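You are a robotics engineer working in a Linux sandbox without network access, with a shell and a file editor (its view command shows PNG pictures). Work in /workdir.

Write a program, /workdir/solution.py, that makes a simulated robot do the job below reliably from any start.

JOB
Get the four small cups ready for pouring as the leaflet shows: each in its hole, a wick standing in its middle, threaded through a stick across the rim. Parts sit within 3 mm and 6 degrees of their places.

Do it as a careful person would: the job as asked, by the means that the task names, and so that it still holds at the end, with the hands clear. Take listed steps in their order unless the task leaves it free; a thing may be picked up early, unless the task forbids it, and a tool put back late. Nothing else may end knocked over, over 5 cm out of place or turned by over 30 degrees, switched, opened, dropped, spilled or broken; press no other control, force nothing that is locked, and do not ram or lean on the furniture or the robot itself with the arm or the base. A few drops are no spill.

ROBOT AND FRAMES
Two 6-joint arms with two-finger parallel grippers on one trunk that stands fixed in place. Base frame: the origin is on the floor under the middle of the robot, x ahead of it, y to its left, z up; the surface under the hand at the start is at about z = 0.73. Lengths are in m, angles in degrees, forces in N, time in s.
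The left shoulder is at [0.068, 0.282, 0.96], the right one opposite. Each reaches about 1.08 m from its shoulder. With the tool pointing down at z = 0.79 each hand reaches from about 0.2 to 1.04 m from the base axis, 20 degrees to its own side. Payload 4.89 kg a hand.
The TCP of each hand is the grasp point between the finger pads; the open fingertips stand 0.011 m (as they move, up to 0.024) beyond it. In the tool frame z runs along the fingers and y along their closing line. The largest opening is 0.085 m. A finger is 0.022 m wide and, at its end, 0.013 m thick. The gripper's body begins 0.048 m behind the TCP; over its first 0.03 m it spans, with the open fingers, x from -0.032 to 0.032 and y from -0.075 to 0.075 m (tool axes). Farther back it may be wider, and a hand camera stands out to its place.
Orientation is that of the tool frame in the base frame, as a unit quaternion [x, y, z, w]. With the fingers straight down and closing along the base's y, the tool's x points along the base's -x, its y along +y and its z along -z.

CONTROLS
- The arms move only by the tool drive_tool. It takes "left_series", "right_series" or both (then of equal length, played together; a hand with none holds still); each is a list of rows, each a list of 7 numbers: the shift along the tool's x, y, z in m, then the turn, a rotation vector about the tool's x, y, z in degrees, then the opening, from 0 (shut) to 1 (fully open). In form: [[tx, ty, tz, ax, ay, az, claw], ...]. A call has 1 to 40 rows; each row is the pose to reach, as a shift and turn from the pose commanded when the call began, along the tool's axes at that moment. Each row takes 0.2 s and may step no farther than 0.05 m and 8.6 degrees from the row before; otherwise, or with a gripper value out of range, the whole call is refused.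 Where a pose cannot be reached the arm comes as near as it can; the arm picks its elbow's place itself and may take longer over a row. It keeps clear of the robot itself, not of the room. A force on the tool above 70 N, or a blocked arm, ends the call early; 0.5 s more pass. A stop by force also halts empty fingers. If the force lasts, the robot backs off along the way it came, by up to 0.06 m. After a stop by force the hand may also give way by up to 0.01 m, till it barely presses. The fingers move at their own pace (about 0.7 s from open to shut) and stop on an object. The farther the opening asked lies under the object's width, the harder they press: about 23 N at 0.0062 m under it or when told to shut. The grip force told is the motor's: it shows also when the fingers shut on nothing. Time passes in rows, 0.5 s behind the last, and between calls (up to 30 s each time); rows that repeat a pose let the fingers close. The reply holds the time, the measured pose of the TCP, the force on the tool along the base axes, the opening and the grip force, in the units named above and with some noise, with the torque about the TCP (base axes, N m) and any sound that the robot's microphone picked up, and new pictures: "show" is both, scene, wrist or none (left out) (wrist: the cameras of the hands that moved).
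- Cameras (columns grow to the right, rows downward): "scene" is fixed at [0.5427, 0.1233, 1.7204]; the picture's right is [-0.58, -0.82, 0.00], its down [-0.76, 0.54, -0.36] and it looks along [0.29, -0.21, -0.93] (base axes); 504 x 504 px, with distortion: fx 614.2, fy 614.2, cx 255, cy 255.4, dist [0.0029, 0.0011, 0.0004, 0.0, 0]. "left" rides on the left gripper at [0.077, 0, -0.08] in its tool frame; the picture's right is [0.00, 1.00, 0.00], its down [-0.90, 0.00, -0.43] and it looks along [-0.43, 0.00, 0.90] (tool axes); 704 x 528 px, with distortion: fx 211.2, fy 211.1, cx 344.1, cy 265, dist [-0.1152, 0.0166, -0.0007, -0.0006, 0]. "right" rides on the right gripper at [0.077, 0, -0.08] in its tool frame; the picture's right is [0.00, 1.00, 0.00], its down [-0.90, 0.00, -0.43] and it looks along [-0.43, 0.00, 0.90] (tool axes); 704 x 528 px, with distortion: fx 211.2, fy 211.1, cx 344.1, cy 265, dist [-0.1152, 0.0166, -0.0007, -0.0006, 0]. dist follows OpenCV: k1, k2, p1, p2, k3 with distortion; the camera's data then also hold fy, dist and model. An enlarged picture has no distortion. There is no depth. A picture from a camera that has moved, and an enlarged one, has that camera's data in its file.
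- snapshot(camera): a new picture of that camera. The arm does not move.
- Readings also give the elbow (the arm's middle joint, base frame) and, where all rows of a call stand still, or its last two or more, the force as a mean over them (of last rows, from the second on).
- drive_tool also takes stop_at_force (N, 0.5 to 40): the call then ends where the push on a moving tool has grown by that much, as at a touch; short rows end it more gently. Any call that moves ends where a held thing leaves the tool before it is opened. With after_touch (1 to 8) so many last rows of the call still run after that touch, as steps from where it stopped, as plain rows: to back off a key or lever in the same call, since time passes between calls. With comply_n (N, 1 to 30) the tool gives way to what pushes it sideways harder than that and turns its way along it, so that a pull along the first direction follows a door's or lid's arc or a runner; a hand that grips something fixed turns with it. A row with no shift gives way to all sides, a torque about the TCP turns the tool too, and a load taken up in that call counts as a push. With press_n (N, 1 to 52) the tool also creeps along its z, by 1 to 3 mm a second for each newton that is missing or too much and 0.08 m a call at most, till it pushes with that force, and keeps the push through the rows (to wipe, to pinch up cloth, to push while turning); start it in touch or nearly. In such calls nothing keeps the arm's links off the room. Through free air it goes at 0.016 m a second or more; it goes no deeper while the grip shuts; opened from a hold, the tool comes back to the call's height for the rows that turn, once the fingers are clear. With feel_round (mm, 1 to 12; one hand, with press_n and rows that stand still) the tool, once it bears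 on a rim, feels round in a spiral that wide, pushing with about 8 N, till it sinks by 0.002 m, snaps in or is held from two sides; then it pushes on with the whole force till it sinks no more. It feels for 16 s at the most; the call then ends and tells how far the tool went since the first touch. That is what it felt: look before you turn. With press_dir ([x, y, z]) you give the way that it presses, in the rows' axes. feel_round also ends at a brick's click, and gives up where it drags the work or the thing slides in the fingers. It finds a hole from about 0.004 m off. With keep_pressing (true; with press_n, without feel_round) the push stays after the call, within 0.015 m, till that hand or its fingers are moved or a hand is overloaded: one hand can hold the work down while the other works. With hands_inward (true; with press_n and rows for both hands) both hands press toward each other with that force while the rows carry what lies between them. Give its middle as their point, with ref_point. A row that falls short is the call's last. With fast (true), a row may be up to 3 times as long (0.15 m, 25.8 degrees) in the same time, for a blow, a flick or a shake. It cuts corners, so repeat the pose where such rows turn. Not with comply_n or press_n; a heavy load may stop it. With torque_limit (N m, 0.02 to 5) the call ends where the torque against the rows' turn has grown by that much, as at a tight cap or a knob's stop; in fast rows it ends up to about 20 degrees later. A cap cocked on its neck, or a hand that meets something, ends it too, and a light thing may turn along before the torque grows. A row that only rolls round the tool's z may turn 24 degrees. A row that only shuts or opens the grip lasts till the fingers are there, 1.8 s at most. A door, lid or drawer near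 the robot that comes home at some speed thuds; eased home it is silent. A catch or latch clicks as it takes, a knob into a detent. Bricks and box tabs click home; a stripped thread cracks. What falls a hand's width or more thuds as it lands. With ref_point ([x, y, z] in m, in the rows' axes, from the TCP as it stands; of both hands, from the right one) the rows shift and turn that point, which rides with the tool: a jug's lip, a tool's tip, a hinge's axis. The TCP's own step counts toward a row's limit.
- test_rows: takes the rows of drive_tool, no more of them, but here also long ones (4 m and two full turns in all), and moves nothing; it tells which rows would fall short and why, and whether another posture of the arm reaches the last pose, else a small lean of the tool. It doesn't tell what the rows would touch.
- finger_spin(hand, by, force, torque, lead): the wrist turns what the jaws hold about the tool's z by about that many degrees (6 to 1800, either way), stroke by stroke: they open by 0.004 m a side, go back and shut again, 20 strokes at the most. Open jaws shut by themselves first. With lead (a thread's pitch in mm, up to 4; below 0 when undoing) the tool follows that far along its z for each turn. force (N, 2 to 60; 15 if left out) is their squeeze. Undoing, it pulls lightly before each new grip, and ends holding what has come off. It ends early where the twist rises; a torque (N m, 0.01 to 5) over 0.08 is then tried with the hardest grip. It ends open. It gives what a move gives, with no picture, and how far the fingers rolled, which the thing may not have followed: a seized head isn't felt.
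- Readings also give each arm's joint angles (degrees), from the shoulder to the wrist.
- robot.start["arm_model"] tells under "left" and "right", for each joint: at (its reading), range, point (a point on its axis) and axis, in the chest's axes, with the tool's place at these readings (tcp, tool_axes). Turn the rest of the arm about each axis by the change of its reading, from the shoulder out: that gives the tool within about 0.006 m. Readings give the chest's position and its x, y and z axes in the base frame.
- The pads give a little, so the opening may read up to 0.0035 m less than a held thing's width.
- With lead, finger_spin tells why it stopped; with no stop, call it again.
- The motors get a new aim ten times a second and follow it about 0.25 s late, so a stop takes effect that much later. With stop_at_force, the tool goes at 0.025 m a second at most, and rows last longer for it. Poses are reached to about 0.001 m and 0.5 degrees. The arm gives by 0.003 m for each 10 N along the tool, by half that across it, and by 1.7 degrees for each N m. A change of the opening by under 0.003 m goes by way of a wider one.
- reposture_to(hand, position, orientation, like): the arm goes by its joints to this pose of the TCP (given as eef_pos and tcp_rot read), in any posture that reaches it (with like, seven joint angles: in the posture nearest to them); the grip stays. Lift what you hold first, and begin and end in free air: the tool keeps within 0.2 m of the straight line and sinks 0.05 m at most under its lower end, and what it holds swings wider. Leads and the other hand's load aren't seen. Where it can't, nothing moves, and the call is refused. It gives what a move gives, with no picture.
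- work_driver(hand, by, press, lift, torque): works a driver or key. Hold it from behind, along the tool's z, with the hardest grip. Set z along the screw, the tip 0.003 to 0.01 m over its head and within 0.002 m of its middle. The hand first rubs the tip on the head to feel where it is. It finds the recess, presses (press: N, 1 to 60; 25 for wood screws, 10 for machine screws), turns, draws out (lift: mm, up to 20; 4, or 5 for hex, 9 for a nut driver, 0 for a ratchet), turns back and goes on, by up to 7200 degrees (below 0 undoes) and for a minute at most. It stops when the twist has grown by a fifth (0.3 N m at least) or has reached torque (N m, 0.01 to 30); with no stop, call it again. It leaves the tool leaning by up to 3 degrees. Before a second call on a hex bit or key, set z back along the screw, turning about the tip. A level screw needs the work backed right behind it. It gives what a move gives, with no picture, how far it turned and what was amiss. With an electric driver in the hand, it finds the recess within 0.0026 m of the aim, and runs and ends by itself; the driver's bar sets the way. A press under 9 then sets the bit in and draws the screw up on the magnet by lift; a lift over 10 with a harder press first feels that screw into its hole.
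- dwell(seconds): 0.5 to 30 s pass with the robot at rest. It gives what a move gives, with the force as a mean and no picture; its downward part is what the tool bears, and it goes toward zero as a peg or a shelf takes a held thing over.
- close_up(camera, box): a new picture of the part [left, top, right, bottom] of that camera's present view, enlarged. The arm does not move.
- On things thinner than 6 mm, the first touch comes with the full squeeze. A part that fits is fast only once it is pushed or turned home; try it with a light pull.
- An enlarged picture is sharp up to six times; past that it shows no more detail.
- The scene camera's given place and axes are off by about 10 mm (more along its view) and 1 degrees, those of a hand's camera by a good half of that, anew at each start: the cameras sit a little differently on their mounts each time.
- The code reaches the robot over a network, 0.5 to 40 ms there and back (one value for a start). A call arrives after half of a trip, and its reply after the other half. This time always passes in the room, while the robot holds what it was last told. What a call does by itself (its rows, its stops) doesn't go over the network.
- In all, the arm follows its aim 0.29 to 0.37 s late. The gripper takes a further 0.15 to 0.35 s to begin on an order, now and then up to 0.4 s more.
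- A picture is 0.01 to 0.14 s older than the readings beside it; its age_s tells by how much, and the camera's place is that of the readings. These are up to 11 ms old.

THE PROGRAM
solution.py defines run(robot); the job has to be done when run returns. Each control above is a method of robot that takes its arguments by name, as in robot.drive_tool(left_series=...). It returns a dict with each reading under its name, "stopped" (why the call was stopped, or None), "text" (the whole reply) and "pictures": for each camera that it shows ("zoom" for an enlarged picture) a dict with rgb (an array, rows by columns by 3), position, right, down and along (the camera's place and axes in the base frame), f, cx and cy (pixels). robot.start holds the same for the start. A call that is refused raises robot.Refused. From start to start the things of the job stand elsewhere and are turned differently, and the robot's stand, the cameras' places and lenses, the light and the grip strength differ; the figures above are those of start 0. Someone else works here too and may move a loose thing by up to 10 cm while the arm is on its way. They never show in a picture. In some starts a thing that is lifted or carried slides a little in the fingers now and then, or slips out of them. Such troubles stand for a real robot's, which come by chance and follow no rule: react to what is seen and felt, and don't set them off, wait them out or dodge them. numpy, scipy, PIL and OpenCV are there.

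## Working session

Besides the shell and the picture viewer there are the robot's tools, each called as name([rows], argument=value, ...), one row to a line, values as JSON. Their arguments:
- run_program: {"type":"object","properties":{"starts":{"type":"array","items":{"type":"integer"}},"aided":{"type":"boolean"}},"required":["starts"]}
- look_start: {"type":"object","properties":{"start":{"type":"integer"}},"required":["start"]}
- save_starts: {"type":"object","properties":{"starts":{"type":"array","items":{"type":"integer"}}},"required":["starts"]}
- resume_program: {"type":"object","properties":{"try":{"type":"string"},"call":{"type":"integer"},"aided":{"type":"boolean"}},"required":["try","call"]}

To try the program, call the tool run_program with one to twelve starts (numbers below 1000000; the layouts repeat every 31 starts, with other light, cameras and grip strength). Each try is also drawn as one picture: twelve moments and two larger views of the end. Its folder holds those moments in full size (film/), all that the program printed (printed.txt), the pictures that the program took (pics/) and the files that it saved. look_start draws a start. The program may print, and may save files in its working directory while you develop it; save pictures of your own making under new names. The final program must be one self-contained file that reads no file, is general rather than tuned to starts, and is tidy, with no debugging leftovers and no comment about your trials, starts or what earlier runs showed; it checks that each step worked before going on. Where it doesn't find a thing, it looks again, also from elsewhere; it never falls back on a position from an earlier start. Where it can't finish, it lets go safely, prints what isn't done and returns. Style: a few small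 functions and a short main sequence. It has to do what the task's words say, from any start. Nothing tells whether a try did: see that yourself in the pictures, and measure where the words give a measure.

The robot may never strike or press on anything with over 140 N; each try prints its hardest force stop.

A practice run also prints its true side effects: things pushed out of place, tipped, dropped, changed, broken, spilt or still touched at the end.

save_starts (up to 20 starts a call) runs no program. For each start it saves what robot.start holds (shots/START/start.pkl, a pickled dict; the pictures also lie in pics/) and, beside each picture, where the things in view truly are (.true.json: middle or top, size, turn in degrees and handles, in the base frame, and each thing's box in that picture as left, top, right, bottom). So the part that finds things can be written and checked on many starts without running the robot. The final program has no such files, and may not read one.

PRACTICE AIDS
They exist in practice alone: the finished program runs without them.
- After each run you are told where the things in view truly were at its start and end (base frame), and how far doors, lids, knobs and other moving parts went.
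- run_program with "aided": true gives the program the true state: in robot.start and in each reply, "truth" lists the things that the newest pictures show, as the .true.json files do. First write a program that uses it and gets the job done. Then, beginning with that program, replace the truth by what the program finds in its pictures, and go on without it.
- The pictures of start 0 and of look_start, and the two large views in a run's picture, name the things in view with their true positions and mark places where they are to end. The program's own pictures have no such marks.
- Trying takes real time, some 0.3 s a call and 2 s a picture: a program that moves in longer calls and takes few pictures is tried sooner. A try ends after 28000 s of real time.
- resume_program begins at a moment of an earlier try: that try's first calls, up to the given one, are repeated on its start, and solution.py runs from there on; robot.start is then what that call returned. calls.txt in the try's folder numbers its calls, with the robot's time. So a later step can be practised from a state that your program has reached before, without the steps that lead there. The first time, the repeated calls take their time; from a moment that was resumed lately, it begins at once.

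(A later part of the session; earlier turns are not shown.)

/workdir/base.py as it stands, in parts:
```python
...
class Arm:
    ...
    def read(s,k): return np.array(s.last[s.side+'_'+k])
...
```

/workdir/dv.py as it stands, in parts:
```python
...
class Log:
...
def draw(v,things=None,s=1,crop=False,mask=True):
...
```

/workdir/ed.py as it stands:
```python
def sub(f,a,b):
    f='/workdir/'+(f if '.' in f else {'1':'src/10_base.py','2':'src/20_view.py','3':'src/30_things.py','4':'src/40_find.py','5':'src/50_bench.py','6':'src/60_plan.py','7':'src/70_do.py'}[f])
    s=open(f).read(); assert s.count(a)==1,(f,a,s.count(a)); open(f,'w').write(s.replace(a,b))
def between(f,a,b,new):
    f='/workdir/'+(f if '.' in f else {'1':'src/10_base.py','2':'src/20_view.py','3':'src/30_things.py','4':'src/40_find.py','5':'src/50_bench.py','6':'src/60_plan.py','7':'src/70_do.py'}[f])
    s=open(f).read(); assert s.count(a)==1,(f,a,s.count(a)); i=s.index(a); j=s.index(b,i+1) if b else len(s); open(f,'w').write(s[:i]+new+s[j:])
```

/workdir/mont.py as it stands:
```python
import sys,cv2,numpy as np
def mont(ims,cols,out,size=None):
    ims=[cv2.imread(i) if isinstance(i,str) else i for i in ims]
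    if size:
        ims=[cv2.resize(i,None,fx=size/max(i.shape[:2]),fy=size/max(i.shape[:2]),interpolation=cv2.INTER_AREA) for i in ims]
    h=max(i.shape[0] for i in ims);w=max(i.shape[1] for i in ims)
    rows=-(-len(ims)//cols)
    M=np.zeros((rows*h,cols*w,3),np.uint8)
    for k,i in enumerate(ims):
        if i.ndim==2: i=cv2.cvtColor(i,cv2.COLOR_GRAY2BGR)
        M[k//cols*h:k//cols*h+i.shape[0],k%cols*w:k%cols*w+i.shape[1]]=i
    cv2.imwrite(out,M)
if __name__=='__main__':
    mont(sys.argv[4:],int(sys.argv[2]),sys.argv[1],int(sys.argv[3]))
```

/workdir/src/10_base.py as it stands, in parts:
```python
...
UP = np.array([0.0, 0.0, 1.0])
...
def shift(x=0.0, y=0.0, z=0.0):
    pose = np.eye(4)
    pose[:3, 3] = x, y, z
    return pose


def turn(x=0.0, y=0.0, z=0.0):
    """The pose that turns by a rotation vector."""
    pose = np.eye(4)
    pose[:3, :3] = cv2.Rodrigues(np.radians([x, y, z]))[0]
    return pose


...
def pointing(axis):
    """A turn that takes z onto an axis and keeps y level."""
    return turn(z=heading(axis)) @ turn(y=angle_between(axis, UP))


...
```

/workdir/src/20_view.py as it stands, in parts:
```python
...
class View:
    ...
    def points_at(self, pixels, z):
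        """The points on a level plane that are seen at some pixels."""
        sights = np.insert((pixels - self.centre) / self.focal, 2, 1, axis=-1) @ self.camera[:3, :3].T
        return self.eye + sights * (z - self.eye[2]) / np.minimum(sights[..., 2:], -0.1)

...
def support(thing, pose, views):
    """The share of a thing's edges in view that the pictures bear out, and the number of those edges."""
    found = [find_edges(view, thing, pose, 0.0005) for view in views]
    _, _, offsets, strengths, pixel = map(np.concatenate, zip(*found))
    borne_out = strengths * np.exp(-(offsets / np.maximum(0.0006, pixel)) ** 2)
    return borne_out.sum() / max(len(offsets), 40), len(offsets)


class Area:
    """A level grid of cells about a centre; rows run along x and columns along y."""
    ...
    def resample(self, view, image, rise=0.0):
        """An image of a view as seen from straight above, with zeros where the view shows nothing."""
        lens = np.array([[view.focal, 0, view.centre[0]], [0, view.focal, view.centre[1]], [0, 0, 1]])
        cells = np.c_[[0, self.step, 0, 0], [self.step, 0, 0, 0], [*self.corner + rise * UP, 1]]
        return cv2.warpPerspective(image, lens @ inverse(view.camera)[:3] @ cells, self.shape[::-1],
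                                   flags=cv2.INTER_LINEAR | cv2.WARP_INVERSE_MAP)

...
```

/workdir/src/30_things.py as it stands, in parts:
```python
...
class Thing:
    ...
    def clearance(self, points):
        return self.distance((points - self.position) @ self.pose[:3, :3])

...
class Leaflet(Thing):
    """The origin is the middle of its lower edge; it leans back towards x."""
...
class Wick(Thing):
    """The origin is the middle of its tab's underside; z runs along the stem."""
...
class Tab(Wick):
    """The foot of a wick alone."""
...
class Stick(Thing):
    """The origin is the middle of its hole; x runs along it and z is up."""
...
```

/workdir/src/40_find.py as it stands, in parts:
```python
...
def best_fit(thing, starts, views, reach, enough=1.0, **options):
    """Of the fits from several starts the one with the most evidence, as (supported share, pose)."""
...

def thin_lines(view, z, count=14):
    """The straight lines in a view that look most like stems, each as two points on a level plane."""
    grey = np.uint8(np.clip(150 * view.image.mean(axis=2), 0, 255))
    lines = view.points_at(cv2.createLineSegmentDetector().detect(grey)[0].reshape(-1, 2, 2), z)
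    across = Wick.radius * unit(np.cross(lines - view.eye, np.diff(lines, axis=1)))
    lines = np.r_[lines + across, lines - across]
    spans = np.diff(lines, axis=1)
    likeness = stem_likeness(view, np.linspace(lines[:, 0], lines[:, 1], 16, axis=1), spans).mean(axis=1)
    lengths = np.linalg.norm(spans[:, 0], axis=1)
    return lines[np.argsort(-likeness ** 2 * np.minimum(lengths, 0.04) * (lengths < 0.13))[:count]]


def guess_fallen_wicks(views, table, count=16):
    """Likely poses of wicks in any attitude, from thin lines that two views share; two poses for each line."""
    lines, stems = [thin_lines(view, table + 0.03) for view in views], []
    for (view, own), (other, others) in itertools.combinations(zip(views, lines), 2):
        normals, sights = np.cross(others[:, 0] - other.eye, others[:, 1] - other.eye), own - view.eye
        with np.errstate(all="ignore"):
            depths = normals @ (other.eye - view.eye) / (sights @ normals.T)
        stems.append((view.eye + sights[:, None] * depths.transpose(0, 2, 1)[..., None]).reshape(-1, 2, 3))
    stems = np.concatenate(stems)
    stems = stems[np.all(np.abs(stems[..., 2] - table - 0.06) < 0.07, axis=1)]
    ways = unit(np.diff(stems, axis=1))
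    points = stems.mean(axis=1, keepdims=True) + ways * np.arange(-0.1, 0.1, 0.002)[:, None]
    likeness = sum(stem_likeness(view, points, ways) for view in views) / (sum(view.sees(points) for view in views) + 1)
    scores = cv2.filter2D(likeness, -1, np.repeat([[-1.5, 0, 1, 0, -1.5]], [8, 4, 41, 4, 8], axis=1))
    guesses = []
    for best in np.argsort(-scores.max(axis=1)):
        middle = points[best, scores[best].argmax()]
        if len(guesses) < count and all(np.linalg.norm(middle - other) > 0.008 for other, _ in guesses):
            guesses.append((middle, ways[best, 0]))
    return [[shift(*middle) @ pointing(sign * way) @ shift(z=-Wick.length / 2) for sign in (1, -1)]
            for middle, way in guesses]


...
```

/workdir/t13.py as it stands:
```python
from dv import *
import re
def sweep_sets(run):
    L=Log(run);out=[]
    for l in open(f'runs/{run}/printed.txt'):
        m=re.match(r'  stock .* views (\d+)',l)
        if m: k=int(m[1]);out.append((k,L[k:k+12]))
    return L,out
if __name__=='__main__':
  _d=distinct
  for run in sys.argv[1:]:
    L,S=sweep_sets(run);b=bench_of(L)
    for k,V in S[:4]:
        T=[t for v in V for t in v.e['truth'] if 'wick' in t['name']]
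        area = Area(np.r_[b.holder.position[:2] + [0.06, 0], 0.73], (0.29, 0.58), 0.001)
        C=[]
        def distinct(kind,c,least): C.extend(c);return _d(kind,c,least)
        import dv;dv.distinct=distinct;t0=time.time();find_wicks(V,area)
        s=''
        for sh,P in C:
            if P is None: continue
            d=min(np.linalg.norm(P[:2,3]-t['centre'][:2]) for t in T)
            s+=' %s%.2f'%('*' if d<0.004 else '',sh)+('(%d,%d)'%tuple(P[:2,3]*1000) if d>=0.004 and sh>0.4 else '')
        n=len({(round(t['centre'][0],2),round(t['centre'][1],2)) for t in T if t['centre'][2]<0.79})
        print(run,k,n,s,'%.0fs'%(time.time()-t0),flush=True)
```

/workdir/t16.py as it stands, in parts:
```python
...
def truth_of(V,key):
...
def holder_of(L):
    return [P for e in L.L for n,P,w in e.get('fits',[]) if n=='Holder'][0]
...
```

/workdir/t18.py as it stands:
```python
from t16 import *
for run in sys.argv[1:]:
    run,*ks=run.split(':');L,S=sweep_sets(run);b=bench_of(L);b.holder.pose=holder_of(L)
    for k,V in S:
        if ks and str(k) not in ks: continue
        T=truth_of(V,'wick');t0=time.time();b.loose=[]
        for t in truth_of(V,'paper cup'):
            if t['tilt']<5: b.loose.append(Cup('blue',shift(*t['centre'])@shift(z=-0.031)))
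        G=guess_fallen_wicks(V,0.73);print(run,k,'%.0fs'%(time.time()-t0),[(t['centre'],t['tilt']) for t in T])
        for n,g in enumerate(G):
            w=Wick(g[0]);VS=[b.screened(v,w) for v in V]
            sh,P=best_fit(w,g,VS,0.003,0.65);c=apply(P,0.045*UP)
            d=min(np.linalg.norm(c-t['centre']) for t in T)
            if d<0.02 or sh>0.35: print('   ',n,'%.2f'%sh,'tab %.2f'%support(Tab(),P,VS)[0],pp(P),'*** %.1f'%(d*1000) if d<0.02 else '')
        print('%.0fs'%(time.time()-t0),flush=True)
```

```bash
cd /workdir && cat > e5.py <<'EOF'
from ed import *
sub('4','def guess_fallen_wicks(views, table, count=16):','def guess_fallen_wicks(views, area, known, count=30):')
sub('4','''two poses for each line."""
    lines, stems = [thin_lines(view, table + 0.03) for view in views], []''','''a few poses for each line."""
    lines, stems = [thin_lines(view, area.centre[2] + 0.03) for view in views], []''')
sub('4','''    stems = stems[np.all(np.abs(stems[..., 2] - table - 0.06) < 0.07, axis=1)]
''','''    stems = stems[np.all(np.abs(stems - area.centre - 0.06 * UP) < [*area.half, 0.065], axis=(1, 2))]
    for thing in known:
        stems = stems[thing.clearance(stems.mean(axis=1)) > 0.005]
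''')
sub('4','''    return [[shift(*middle) @ pointing(sign * way) @ shift(z=-Wick.length / 2) for sign in (1, -1)]
            for middle, way in guesses]''','''    return [[shift(*middle) @ pointing(sign * way) @ shift(z=slide - Wick.length / 2)
             for sign in (1, -1) for slide in (0, -0.008, 0.008)] for middle, way in guesses]''')
sub('4','def thin_lines(view, z, count=14)','def thin_lines(view, z, count=24)')
sub('t18.py',"G=guess_fallen_wicks(V,0.73);","""h=b.holder.position;b.leaflet.pose=shift(*[float(x)/1000 for x in re.search(r'Leaflet [0-9.]+ \\((\\S+) (\\S+) (\\S+)',open(f'runs/{run}/printed.txt').read()).groups()])
        known=[b.leaflet]+[Stick(shift(*t['centre'])@turn(z=t['yaw'])) for t in truth_of(V,'stick')]
        G=guess_fallen_wicks(V,Area(np.r_[h[:2] + [0.06, 0], 0.73], (0.29, 0.58), 0.001),known);""")
sub('t18.py',"best_fit(w,g,VS,0.003,0.65)","best_fit(w,g,VS,0.003)")
sub('t18.py',"if d<0.02 or sh>0.35:","if d<0.005 or support(Tab(),P,VS)[0]>0.33:")
EOF
python3 e5.py; (python3 t18.py 015_start7:62:74:86 > o1.txt 2>&1 & python3 t18.py 015_start12:61:73:85 > o2.txt 2>&1; wait); cat o1.txt o2.txt
```

```text
015_start7 62 4s [([0.794, 0.036, 0.761], 72), ([0.623, -0.088, 0.775], 0), ([0.737, 0.029, 0.797], 0), ([0.758, -0.086, 0.812], 0)]
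    0 0.78 tab 0.71 823.2 67.9 747.1 yaw -132.91 tilt 70.9 *** 1.1
    3 0.68 tab 0.40 1009.3 43.7 793.4 yaw 80.89 tilt 99.9 
    4 0.65 tab 0.47 737.2 29.7 751.7 yaw 104.32 tilt 0.2 *** 0.9
    5 0.69 tab 0.41 999.5 -51.9 777.9 yaw 86.44 tilt 78.8 
    8 0.70 tab 0.48 996.8 -70.1 774.7 yaw 86.06 tilt 79.4 
    9 0.61 tab 0.42 998.4 178.2 772.3 yaw 81.28 tilt 98.5 
    13 0.59 tab 0.35 678.2 285.2 735.4 yaw 89.16 tilt 97.3 
    18 0.64 tab 0.40 999.4 175.5 778.4 yaw 81.23 tilt 100.7 
    20 0.78 tab 0.71 823.2 67.9 747.1 yaw -132.52 tilt 70.9 *** 1.1
    24 0.60 tab 0.33 757.9 -86.4 767.3 yaw -52.41 tilt 0.4 *** 0.4
35s
015_start7 74 5s [([0.794, 0.036, 0.761], 72), ([0.623, -0.088, 0.775], 0), ([0.737, 0.029, 0.797], 0), ([0.758, -0.086, 0.812], 0)]
    2 0.70 tab 0.73 622.7 -88.0 729.0 yaw 86.47 tilt 0.2 *** 1.1
    10 0.60 tab 0.63 757.9 -86.4 767.2 yaw -55.96 tilt 0.6 *** 0.3
    26 0.60 tab 0.64 757.9 -86.5 767.2 yaw 18.71 tilt 0.6 *** 0.2
    29 0.38 tab 0.50 677.3 -300.6 734.4 yaw -92.29 tilt 101.6 
36s
015_start7 86 4s [([0.794, 0.036, 0.761], 72), ([0.623, -0.088, 0.775], 0), ([0.737, 0.029, 0.797], 0), ([0.758, -0.086, 0.812], 0)]
    0 0.75 tab 0.67 823.1 67.8 747.6 yaw -132.94 tilt 71.6 *** 1.0
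    1 0.64 tab 0.37 986.0 65.3 757.8 yaw 81.59 tilt 79.5 
    2 0.52 tab 0.48 682.7 165.4 751.4 yaw 179.78 tilt 92.0 
    5 0.72 tab 0.47 1008.1 39.7 796.4 yaw 85.98 tilt 101.2 
    7 0.69 tab 0.35 1007.8 41.9 793.7 yaw 81.55 tilt 100.7 
    8 0.68 tab 0.38 999.1 177.6 775.6 yaw 80.87 tilt 99.8 
    9 0.64 tab 0.46 971.8 -87.2 732.4 yaw 0.33 tilt 30.0 
    11 0.68 tab 0.39 999.3 168.8 776.7 yaw 85.96 tilt 99.9 
    12 0.70 tab 0.37 1005.4 12.6 791.2 yaw 83.43 tilt 101.2 
    14 0.56 tab 0.43 992.8 176.3 782.4 yaw 82.65 tilt 99.7 
    16 0.50 tab 0.37 682.9 164.8 742.2 yaw 3.00 tilt 88.5 
    21 0.63 tab 0.37 1005.8 -87.6 791.2 yaw -3.86 tilt 30.1 
    27 0.57 tab 0.36 998.0 19.2 796.3 yaw 82.25 tilt 102.1 
34s
015_start12 61 3s [([0.737, 0.08, 0.797], 0), ([0.796, 0.084, 0.761], 72), ([0.651, 0.012, 0.735], 95), ([0.756, -0.037, 0.812], 0)]
    0 0.80 tab 0.72 825.0 115.3 747.0 yaw -133.46 tilt 71.4 *** 0.5
    1 0.82 tab 0.76 627.8 -26.6 737.8 yaw -119.74 tilt 93.9 *** 0.8
    3 0.51 tab 0.40 625.7 -24.2 733.3 yaw -116.49 tilt 91.4 *** 3.6
    5 0.82 tab 0.76 627.8 -26.6 737.8 yaw -119.75 tilt 93.9 *** 0.8
    6 0.73 tab 0.40 1011.0 86.7 794.2 yaw 81.99 tilt 100.8 
    7 0.73 tab 0.41 1011.0 86.8 794.2 yaw 80.23 tilt 100.9 
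    9 0.50 tab 0.36 894.8 -181.5 733.6 yaw 95.04 tilt 87.1 
    12 0.72 tab 0.44 997.0 -23.9 775.0 yaw 82.90 tilt 78.9 
    14 0.80 tab 0.71 824.9 115.2 747.1 yaw -131.58 tilt 71.5 *** 0.5
    15 0.62 tab 0.41 1012.0 88.4 793.8 yaw 75.97 tilt 95.6 
    16 0.51 tab 0.40 977.4 -184.7 736.3 yaw 90.80 tilt 87.5 
    17 0.60 tab 0.44 736.7 80.4 751.8 yaw 102.79 tilt 0.2 *** 0.7
    23 0.55 tab 0.44 965.5 50.5 824.2 yaw 115.99 tilt 126.2 
    25 0.57 tab 0.39 736.7 80.3 752.0 yaw 115.64 tilt 0.2 *** 0.6
33s
015_start12 73 3s [([0.737, 0.08, 0.797], 0), ([0.796, 0.084, 0.761], 72), ([0.651, 0.012, 0.735], 95), ([0.756, -0.037, 0.812], 0)]
    0 0.89 tab 0.78 628.3 -27.0 738.2 yaw -120.56 tilt 94.4 *** 0.4
    1 0.89 tab 0.78 628.3 -27.0 738.2 yaw -120.08 tilt 94.4 *** 0.4
    2 0.48 tab 0.51 629.1 -25.0 734.9 yaw -119.85 tilt 95.6 *** 4.9
    5 0.64 tab 0.66 756.4 -37.3 767.4 yaw 77.47 tilt 0.5 *** 0.4
    8 0.62 tab 0.57 976.9 -42.6 742.5 yaw -1.95 tilt 30.2 
    14 0.89 tab 0.78 628.3 -27.0 738.2 yaw -120.13 tilt 94.4 *** 0.4
    16 0.72 tab 0.43 627.7 -28.0 739.9 yaw -119.97 tilt 95.3 *** 1.8
    24 0.57 tab 0.33 1004.8 63.0 791.3 yaw 84.49 tilt 101.7 
40s
015_start12 85 3s [([0.737, 0.08, 0.797], 0), ([0.796, 0.084, 0.761], 72), ([0.651, 0.012, 0.735], 95), ([0.756, -0.037, 0.812], 0)]
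    0 0.77 tab 0.67 825.0 115.4 747.0 yaw -133.46 tilt 71.5 *** 0.6
    1 0.51 tab 0.38 895.4 -180.7 733.1 yaw 91.93 tilt 84.7 
    2 0.49 tab 0.53 685.0 -127.0 758.7 yaw -178.71 tilt 95.9 
    3 0.63 tab 0.33 1006.6 89.9 796.7 yaw 79.35 tilt 99.9 
    5 0.70 tab 0.35 997.5 -5.2 776.4 yaw 79.36 tilt 80.0 
    7 0.66 tab 0.44 971.5 -41.7 733.0 yaw -1.43 tilt 29.9 
    14 0.66 tab 0.68 824.9 115.2 747.5 yaw -134.09 tilt 74.1 *** 1.4
    16 0.51 tab 0.37 895.4 -180.8 733.1 yaw 92.27 tilt 84.9 
    18 0.59 tab 0.40 969.7 -175.5 737.4 yaw -2.88 tilt 29.8 
    20 0.47 tab 0.40 683.9 213.6 746.1 yaw 2.38 tilt 86.0 
    21 0.55 tab 0.33 970.9 -175.6 743.3 yaw -92.73 tilt 91.8 
    23 0.59 tab 0.37 998.9 221.9 780.1 yaw 81.54 tilt 101.6 
    24 0.73 tab 0.44 1013.4 82.7 795.0 yaw 79.37 tilt 100.3 
    26 0.59 tab 0.34 996.5 66.3 798.9 yaw 82.54 tilt 102.2 
    29 0.47 tab 0.47 966.0 -186.4 748.0 yaw 92.68 tilt 82.8 
35s
```

```bash
cd /workdir && grep -h "level" runs/015*/printed.txt runs/013*/printed.txt; python3 - <<'EOF'
import json
for i in (7,12,17,3):
    for t in json.load(open(f'shots/{i}/pics/000_scene.true.json'))['things']:
        if not any(k in t['name'] for k in ('paper cup','wick','stick')): print(i,t)
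EOF
python3 - <<'EOF'
import sys;sys.path.insert(0,'/workdir')
import os;os.chdir('/workdir')
from dv import *
L=Log('015_start12')
import re
x=[float(x)/1000 for x in re.search(r'Leaflet [0-9.]+ \((\S+) (\S+) (\S+)',open(f'runs/015_start12/printed.txt').read()).groups()]
ims=[draw(L[k],[Leaflet(shift(*x))],mask=False) for k in (88,89,90,94,95,96)]
mont(ims,3,'v/a.png',600)
EOF
```

```text
  level Board 0.67 (785.1 30.0 739.2 y-0.0 t0.0)
  level Leaflet 0.53 (976.9 25.3 733.2 y-1.8 t0.0)
  level Board 0.63 (785.1 -19.6 738.9 y-0.0 t0.0)
  level Leaflet 0.61 (975.5 -19.2 732.9 y-0.0 t0.0)
  level Board 0.71 (785.0 -20.1 739.3 y-0.1 t0.0)
  level Leaflet 0.66 (981.1 62.5 733.3 y-1.2 t0.0)
  level Board 0.58 (785.0 -119.7 739.0 y0.0 t0.0)
  level Leaflet 0.57 (975.5 -119.1 733.0 y0.1 t0.0)
  level Board 0.53 (835.1 -20.1 739.2 y0.0 t0.0)
  level Leaflet 0.67 (1023.1 10.6 733.2 y-2.6 t0.0)
  level Board 0.65 (785.1 -69.9 739.2 y0.0 t0.0)
  level Leaflet 0.63 (965.7 -74.4 733.2 y0.2 t0.0)
7 {'name': 'polka dot cup holder', 'centre': [0.737, -0.005, 0.753], 'size': [0.336, 0.086, 0.028], 'yaw': -90.0, 'tilt': 0, 'foot_top_z': [0.739, 0.767], 'box': [148, 246, 323, 338]}
7 {'name': 'cup board', 'centre': [0.785, -0.02, 0.74], 'size': [0.61, 0.21, 0.021], 'yaw': -90.0, 'tilt': 0, 'foot_top_z': [0.73, 0.751], 'box': [77, 180, 396, 365]}
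12 {'name': 'polka dot cup holder', 'centre': [0.737, 0.045, 0.753], 'size': [0.336, 0.086, 0.028], 'yaw': -90.0, 'tilt': 0, 'foot_top_z': [0.739, 0.767], 'box': [121, 261, 332, 317]}
17 {'name': 'polka dot cup holder', 'centre': [0.787, -0.055, 0.753], 'size': [0.336, 0.086, 0.028], 'yaw': -90.0, 'tilt': 0, 'foot_top_z': [0.739, 0.767], 'box': [115, 229, 320, 312]}
17 {'name': 'cup board', 'centre': [0.835, -0.07, 0.74], 'size': [0.61, 0.21, 0.021], 'yaw': -90.0, 'tilt': 0, 'foot_top_z': [0.73, 0.751], 'box': [48, 165, 412, 336]}
3 {'name': 'polka dot cup holder', 'centre': [0.737, -0.105, 0.753], 'size': [0.336, 0.086, 0.028], 'yaw': -90.0, 'tilt': 0, 'foot_top_z': [0.739, 0.767], 'box': [131, 233, 345, 297]}
3 {'name': 'cup board', 'centre': [0.785, -0.12, 0.74], 'size': [0.61, 0.21, 0.021], 'yaw': -90.0, 'tilt': 0, 'foot_top_z': [0.73, 0.751], 'box': [59, 173, 438, 311]}
```

View /workdir/v/a.png

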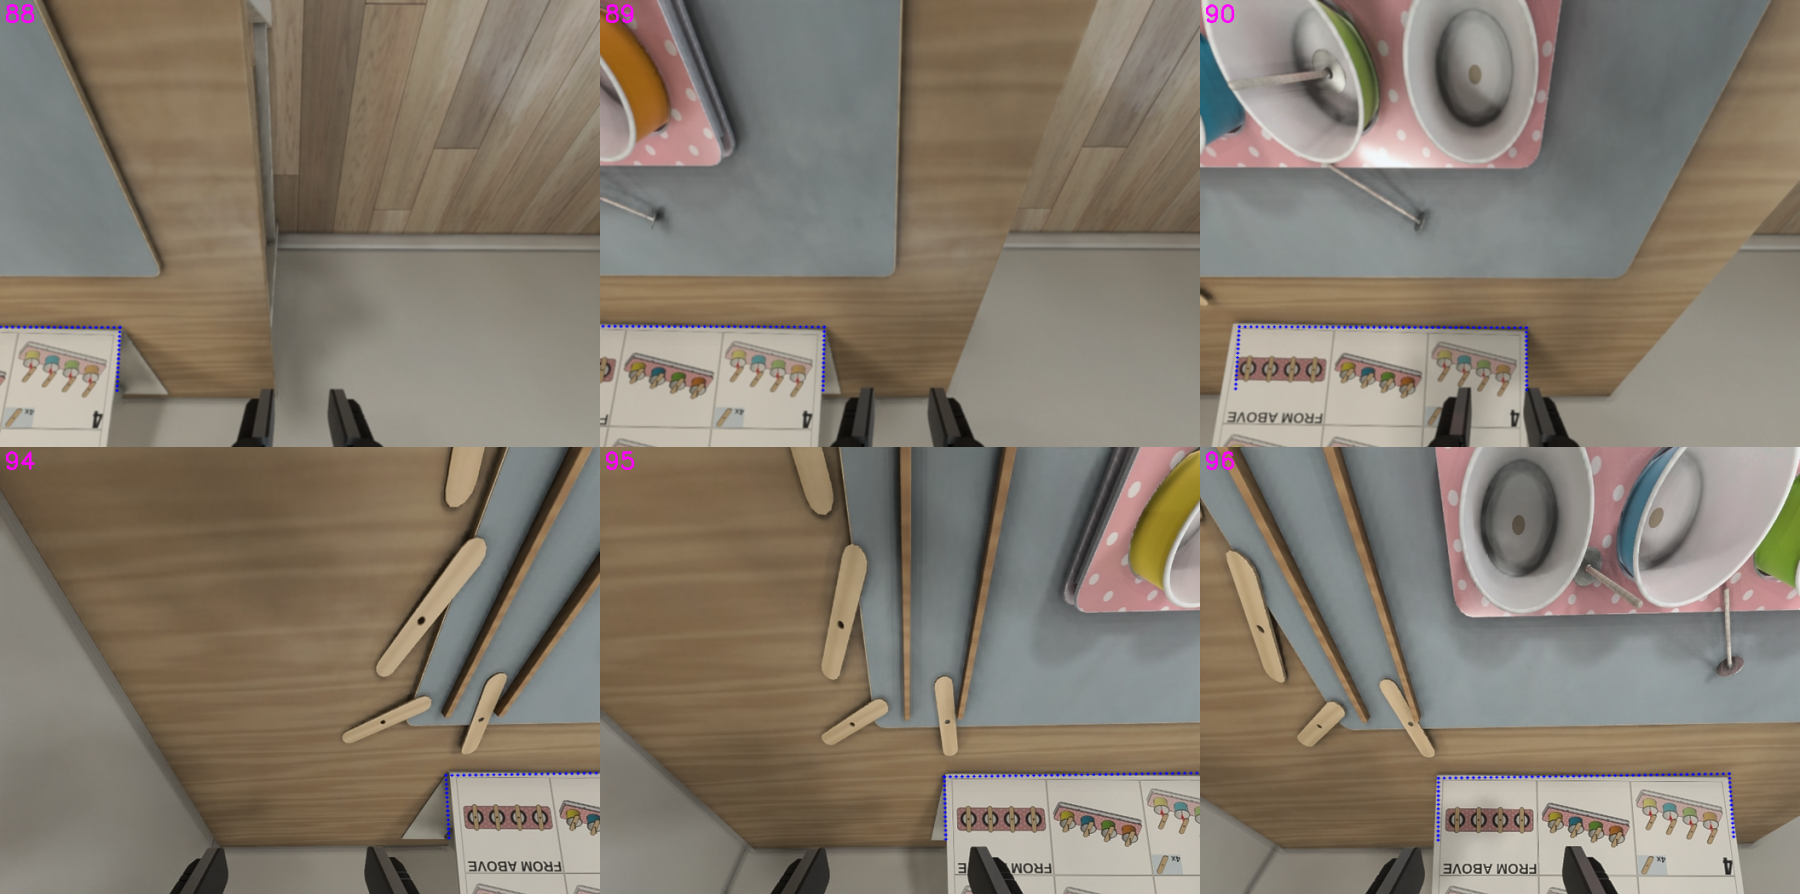

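```bash
cd /workdir && python3 - <<'EOF'
from dv import *
L=Log('015_start12')
seen=set()
for run in ('015_start12','015_start7','013_start4','013_start2'):
  for e in Log(run).L:
    for t in e['truth']:
        if not any(k in t['name'] for k in ('paper cup','wick','stick','holder','board')) and (run,t['name']) not in seen: seen.add((run,t['name']));print(run,t)
v=L[94];s=v.rgb.shape[1]/600
for u in ((0,45),(100,215),(212,398),(400,398)): print(v.points_at(np.array(u)*s,0.73))
v=L[88]
for u in ((250,0),(272,390)): print(v.points_at(np.array(u)*s,0.73))
v=L[101];s=v.rgb.shape[1]/400
for u in ((0,270),(370,0)): print(v.points_at(np.array(u)*s,0.73))
print(L[94].eye)
EOF
python3 - <<'EOF'
import cv2,numpy as np
ims=[cv2.imread(f'/workdir/shots/{i}/pics/000_scene.png') for i in (3,7,12,17,20,25)]
cv2.imwrite('/workdir/v/a.png',np.vstack([np.hstack(ims[:3]),np.hstack(ims[3:])]))
EOF
```

```text
015_start12 {'name': 'cup leaflet', 'centre': [1.071, 0.023, 0.863], 'size': [0.42, 0.193, 0.265], 'yaw': -92.0, 'tilt': 0, 'foot_top_z': [0.73, 0.995]}
015_start7 {'name': 'cup leaflet', 'centre': [1.07, -0.02, 0.863], 'size': [0.42, 0.193, 0.265], 'yaw': -90.0, 'tilt': 0, 'foot_top_z': [0.73, 0.995]}
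013_start4 {'name': 'cup leaflet', 'centre': [1.117, 0.009, 0.863], 'size': [0.42, 0.193, 0.265], 'yaw': -92.0, 'tilt': 0, 'foot_top_z': [0.73, 0.995]}
013_start2 {'name': 'cup leaflet', 'centre': [1.075, 0.059, 0.863], 'size': [0.42, 0.193, 0.265], 'yaw': -91.0, 'tilt': 0, 'foot_top_z': [0.73, 0.995]}
[ 0.72 -0.58  0.73]
[ 0.82 -0.58  0.73]
[ 1.19 -0.59  0.73]
[ 1.19 -0.18  0.73]
[0.71 0.46 0.73]
[1.16 0.44 0.73]
[ 0.61 -0.16  0.73]
[0.62 0.14 0.73]
[ 0.73 -0.39  0.98]
```

View /workdir/v/a.png

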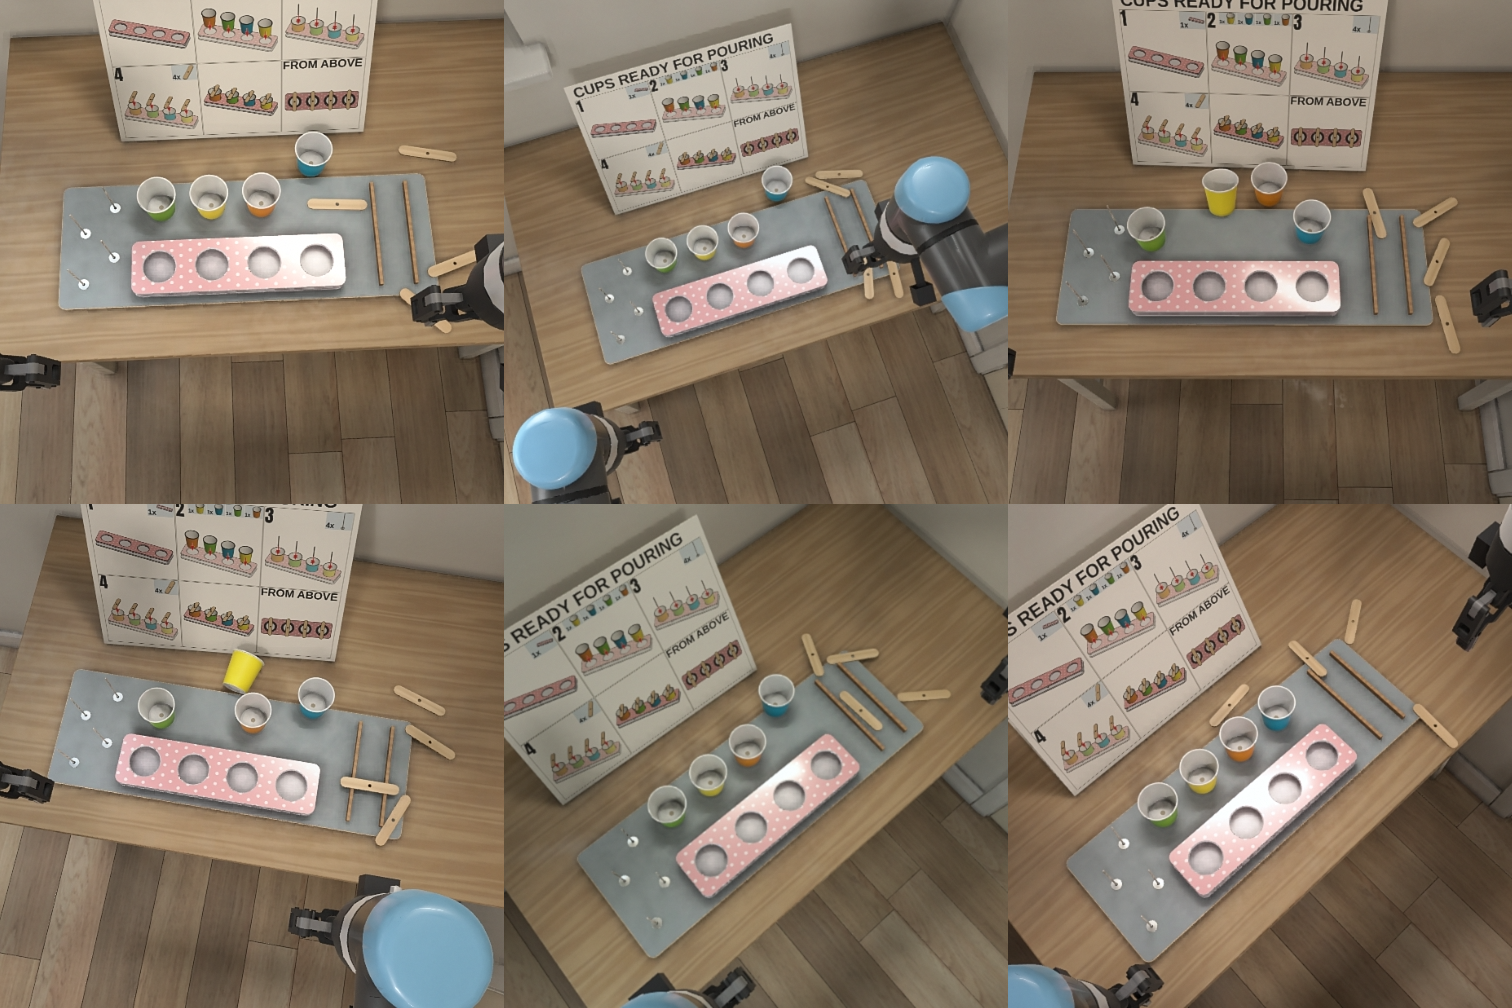

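```bash
cd /workdir && python3 - <<'EOF'
from t16 import *
ims=[]
for run,ks in (('015_start12',(61,73,85)),('013_start3',(9,)),('013_start4',(10,30,42)),('015_start7',(62,74,86))):
    L=Log(run);H=holder_of(L)[:3,3];print(run,H)
    A=Area(np.r_[H[:2]+[0.1,-0.1],0.73],(0.35,0.7),0.002)
    S=[];W=[]
    for k in ks:
        for v in L[k:k+12]:
            S.append(A.resample(v,np.float32(v.rgb[:,:,::-1])));W.append(A.resample(v,v.clear)>0)
    S=np.array(S);S[~np.array(W)]=np.nan
    im=np.nan_to_num(np.nanmedian(S,axis=0)).astype(np.uint8).copy()
    for dx in (-0.2,-0.15,-0.1,0.4,0.45):
        r=int((H[0]+dx-A.corner[0])/0.002);cv2.line(im,(0,r),(700,r),(255,0,0),1);cv2.putText(im,str(dx),(300,r),0,0.4,(255,0,0))
    for dy in (-0.7,-0.65,-0.6,0.4,0.45):
        c=int((H[1]+dy-A.corner[1])/0.002);cv2.line(im,(c,0),(c,350),(255,0,0),1);cv2.putText(im,str(dy),(c,150+int(dy*400)%60),0,0.4,(255,0,0))
    ims.append(im)
cv2.imwrite('v/a.png',np.vstack([np.hstack(ims[:2]),np.hstack(ims[2:])]))
import pickle
s=pickle.load(open('shots/0/start.pkl','rb'));print(s['arm_model']['right'])
EOF
```

```text
015_start12 [0.74 0.04 0.77]
013_start3 [ 0.74 -0.1   0.77]
013_start4 [ 0.79 -0.    0.77]
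015_start7 [ 0.74 -0.    0.77]
{'at': [-3.6, 15.56, 0.0, 85.48, 101.04, 90.01, -3.6], 'range': [[-170.0, 170.0], [-95.0, 112.0], [0.0, 0.0], [2.0, 164.0], [-66.0, 273.0], [-170.0, 170.0], [-175.0, 175.0]], 'point': [[0.06, -0.42, 0.0], [0.0687, -0.2823, 0.0], [0.0687, -0.2823, 0.0], [0.1742, -0.4202, 0.4094], [0.5582, -0.4443, 0.3344], [0.5662, -0.3176, 0.3344], [0.666, -0.3239, 0.2344]], 'axis': [[0.0, 0.0, 1.0], [0.0628, 0.998, 0.0], [0.0, 0.0, 0.0], [0.0628, 0.998, 0.0], [-0.0628, -0.998, 0.0], [-0.998, 0.0628, 0.0], [0.0, -0.0002, -1.0]], 'slides': [False, False, False, False, False, False, False], 'tcp': [0.666, -0.3239, 0.0923], 'tool_axes': [[-1.0, 0.0, 0.0], [0.0, 1.0, -0.0002], [0.0, -0.0002, -1.0]]}<stdin>:11: RuntimeWarning: All-NaN slice encountered
```

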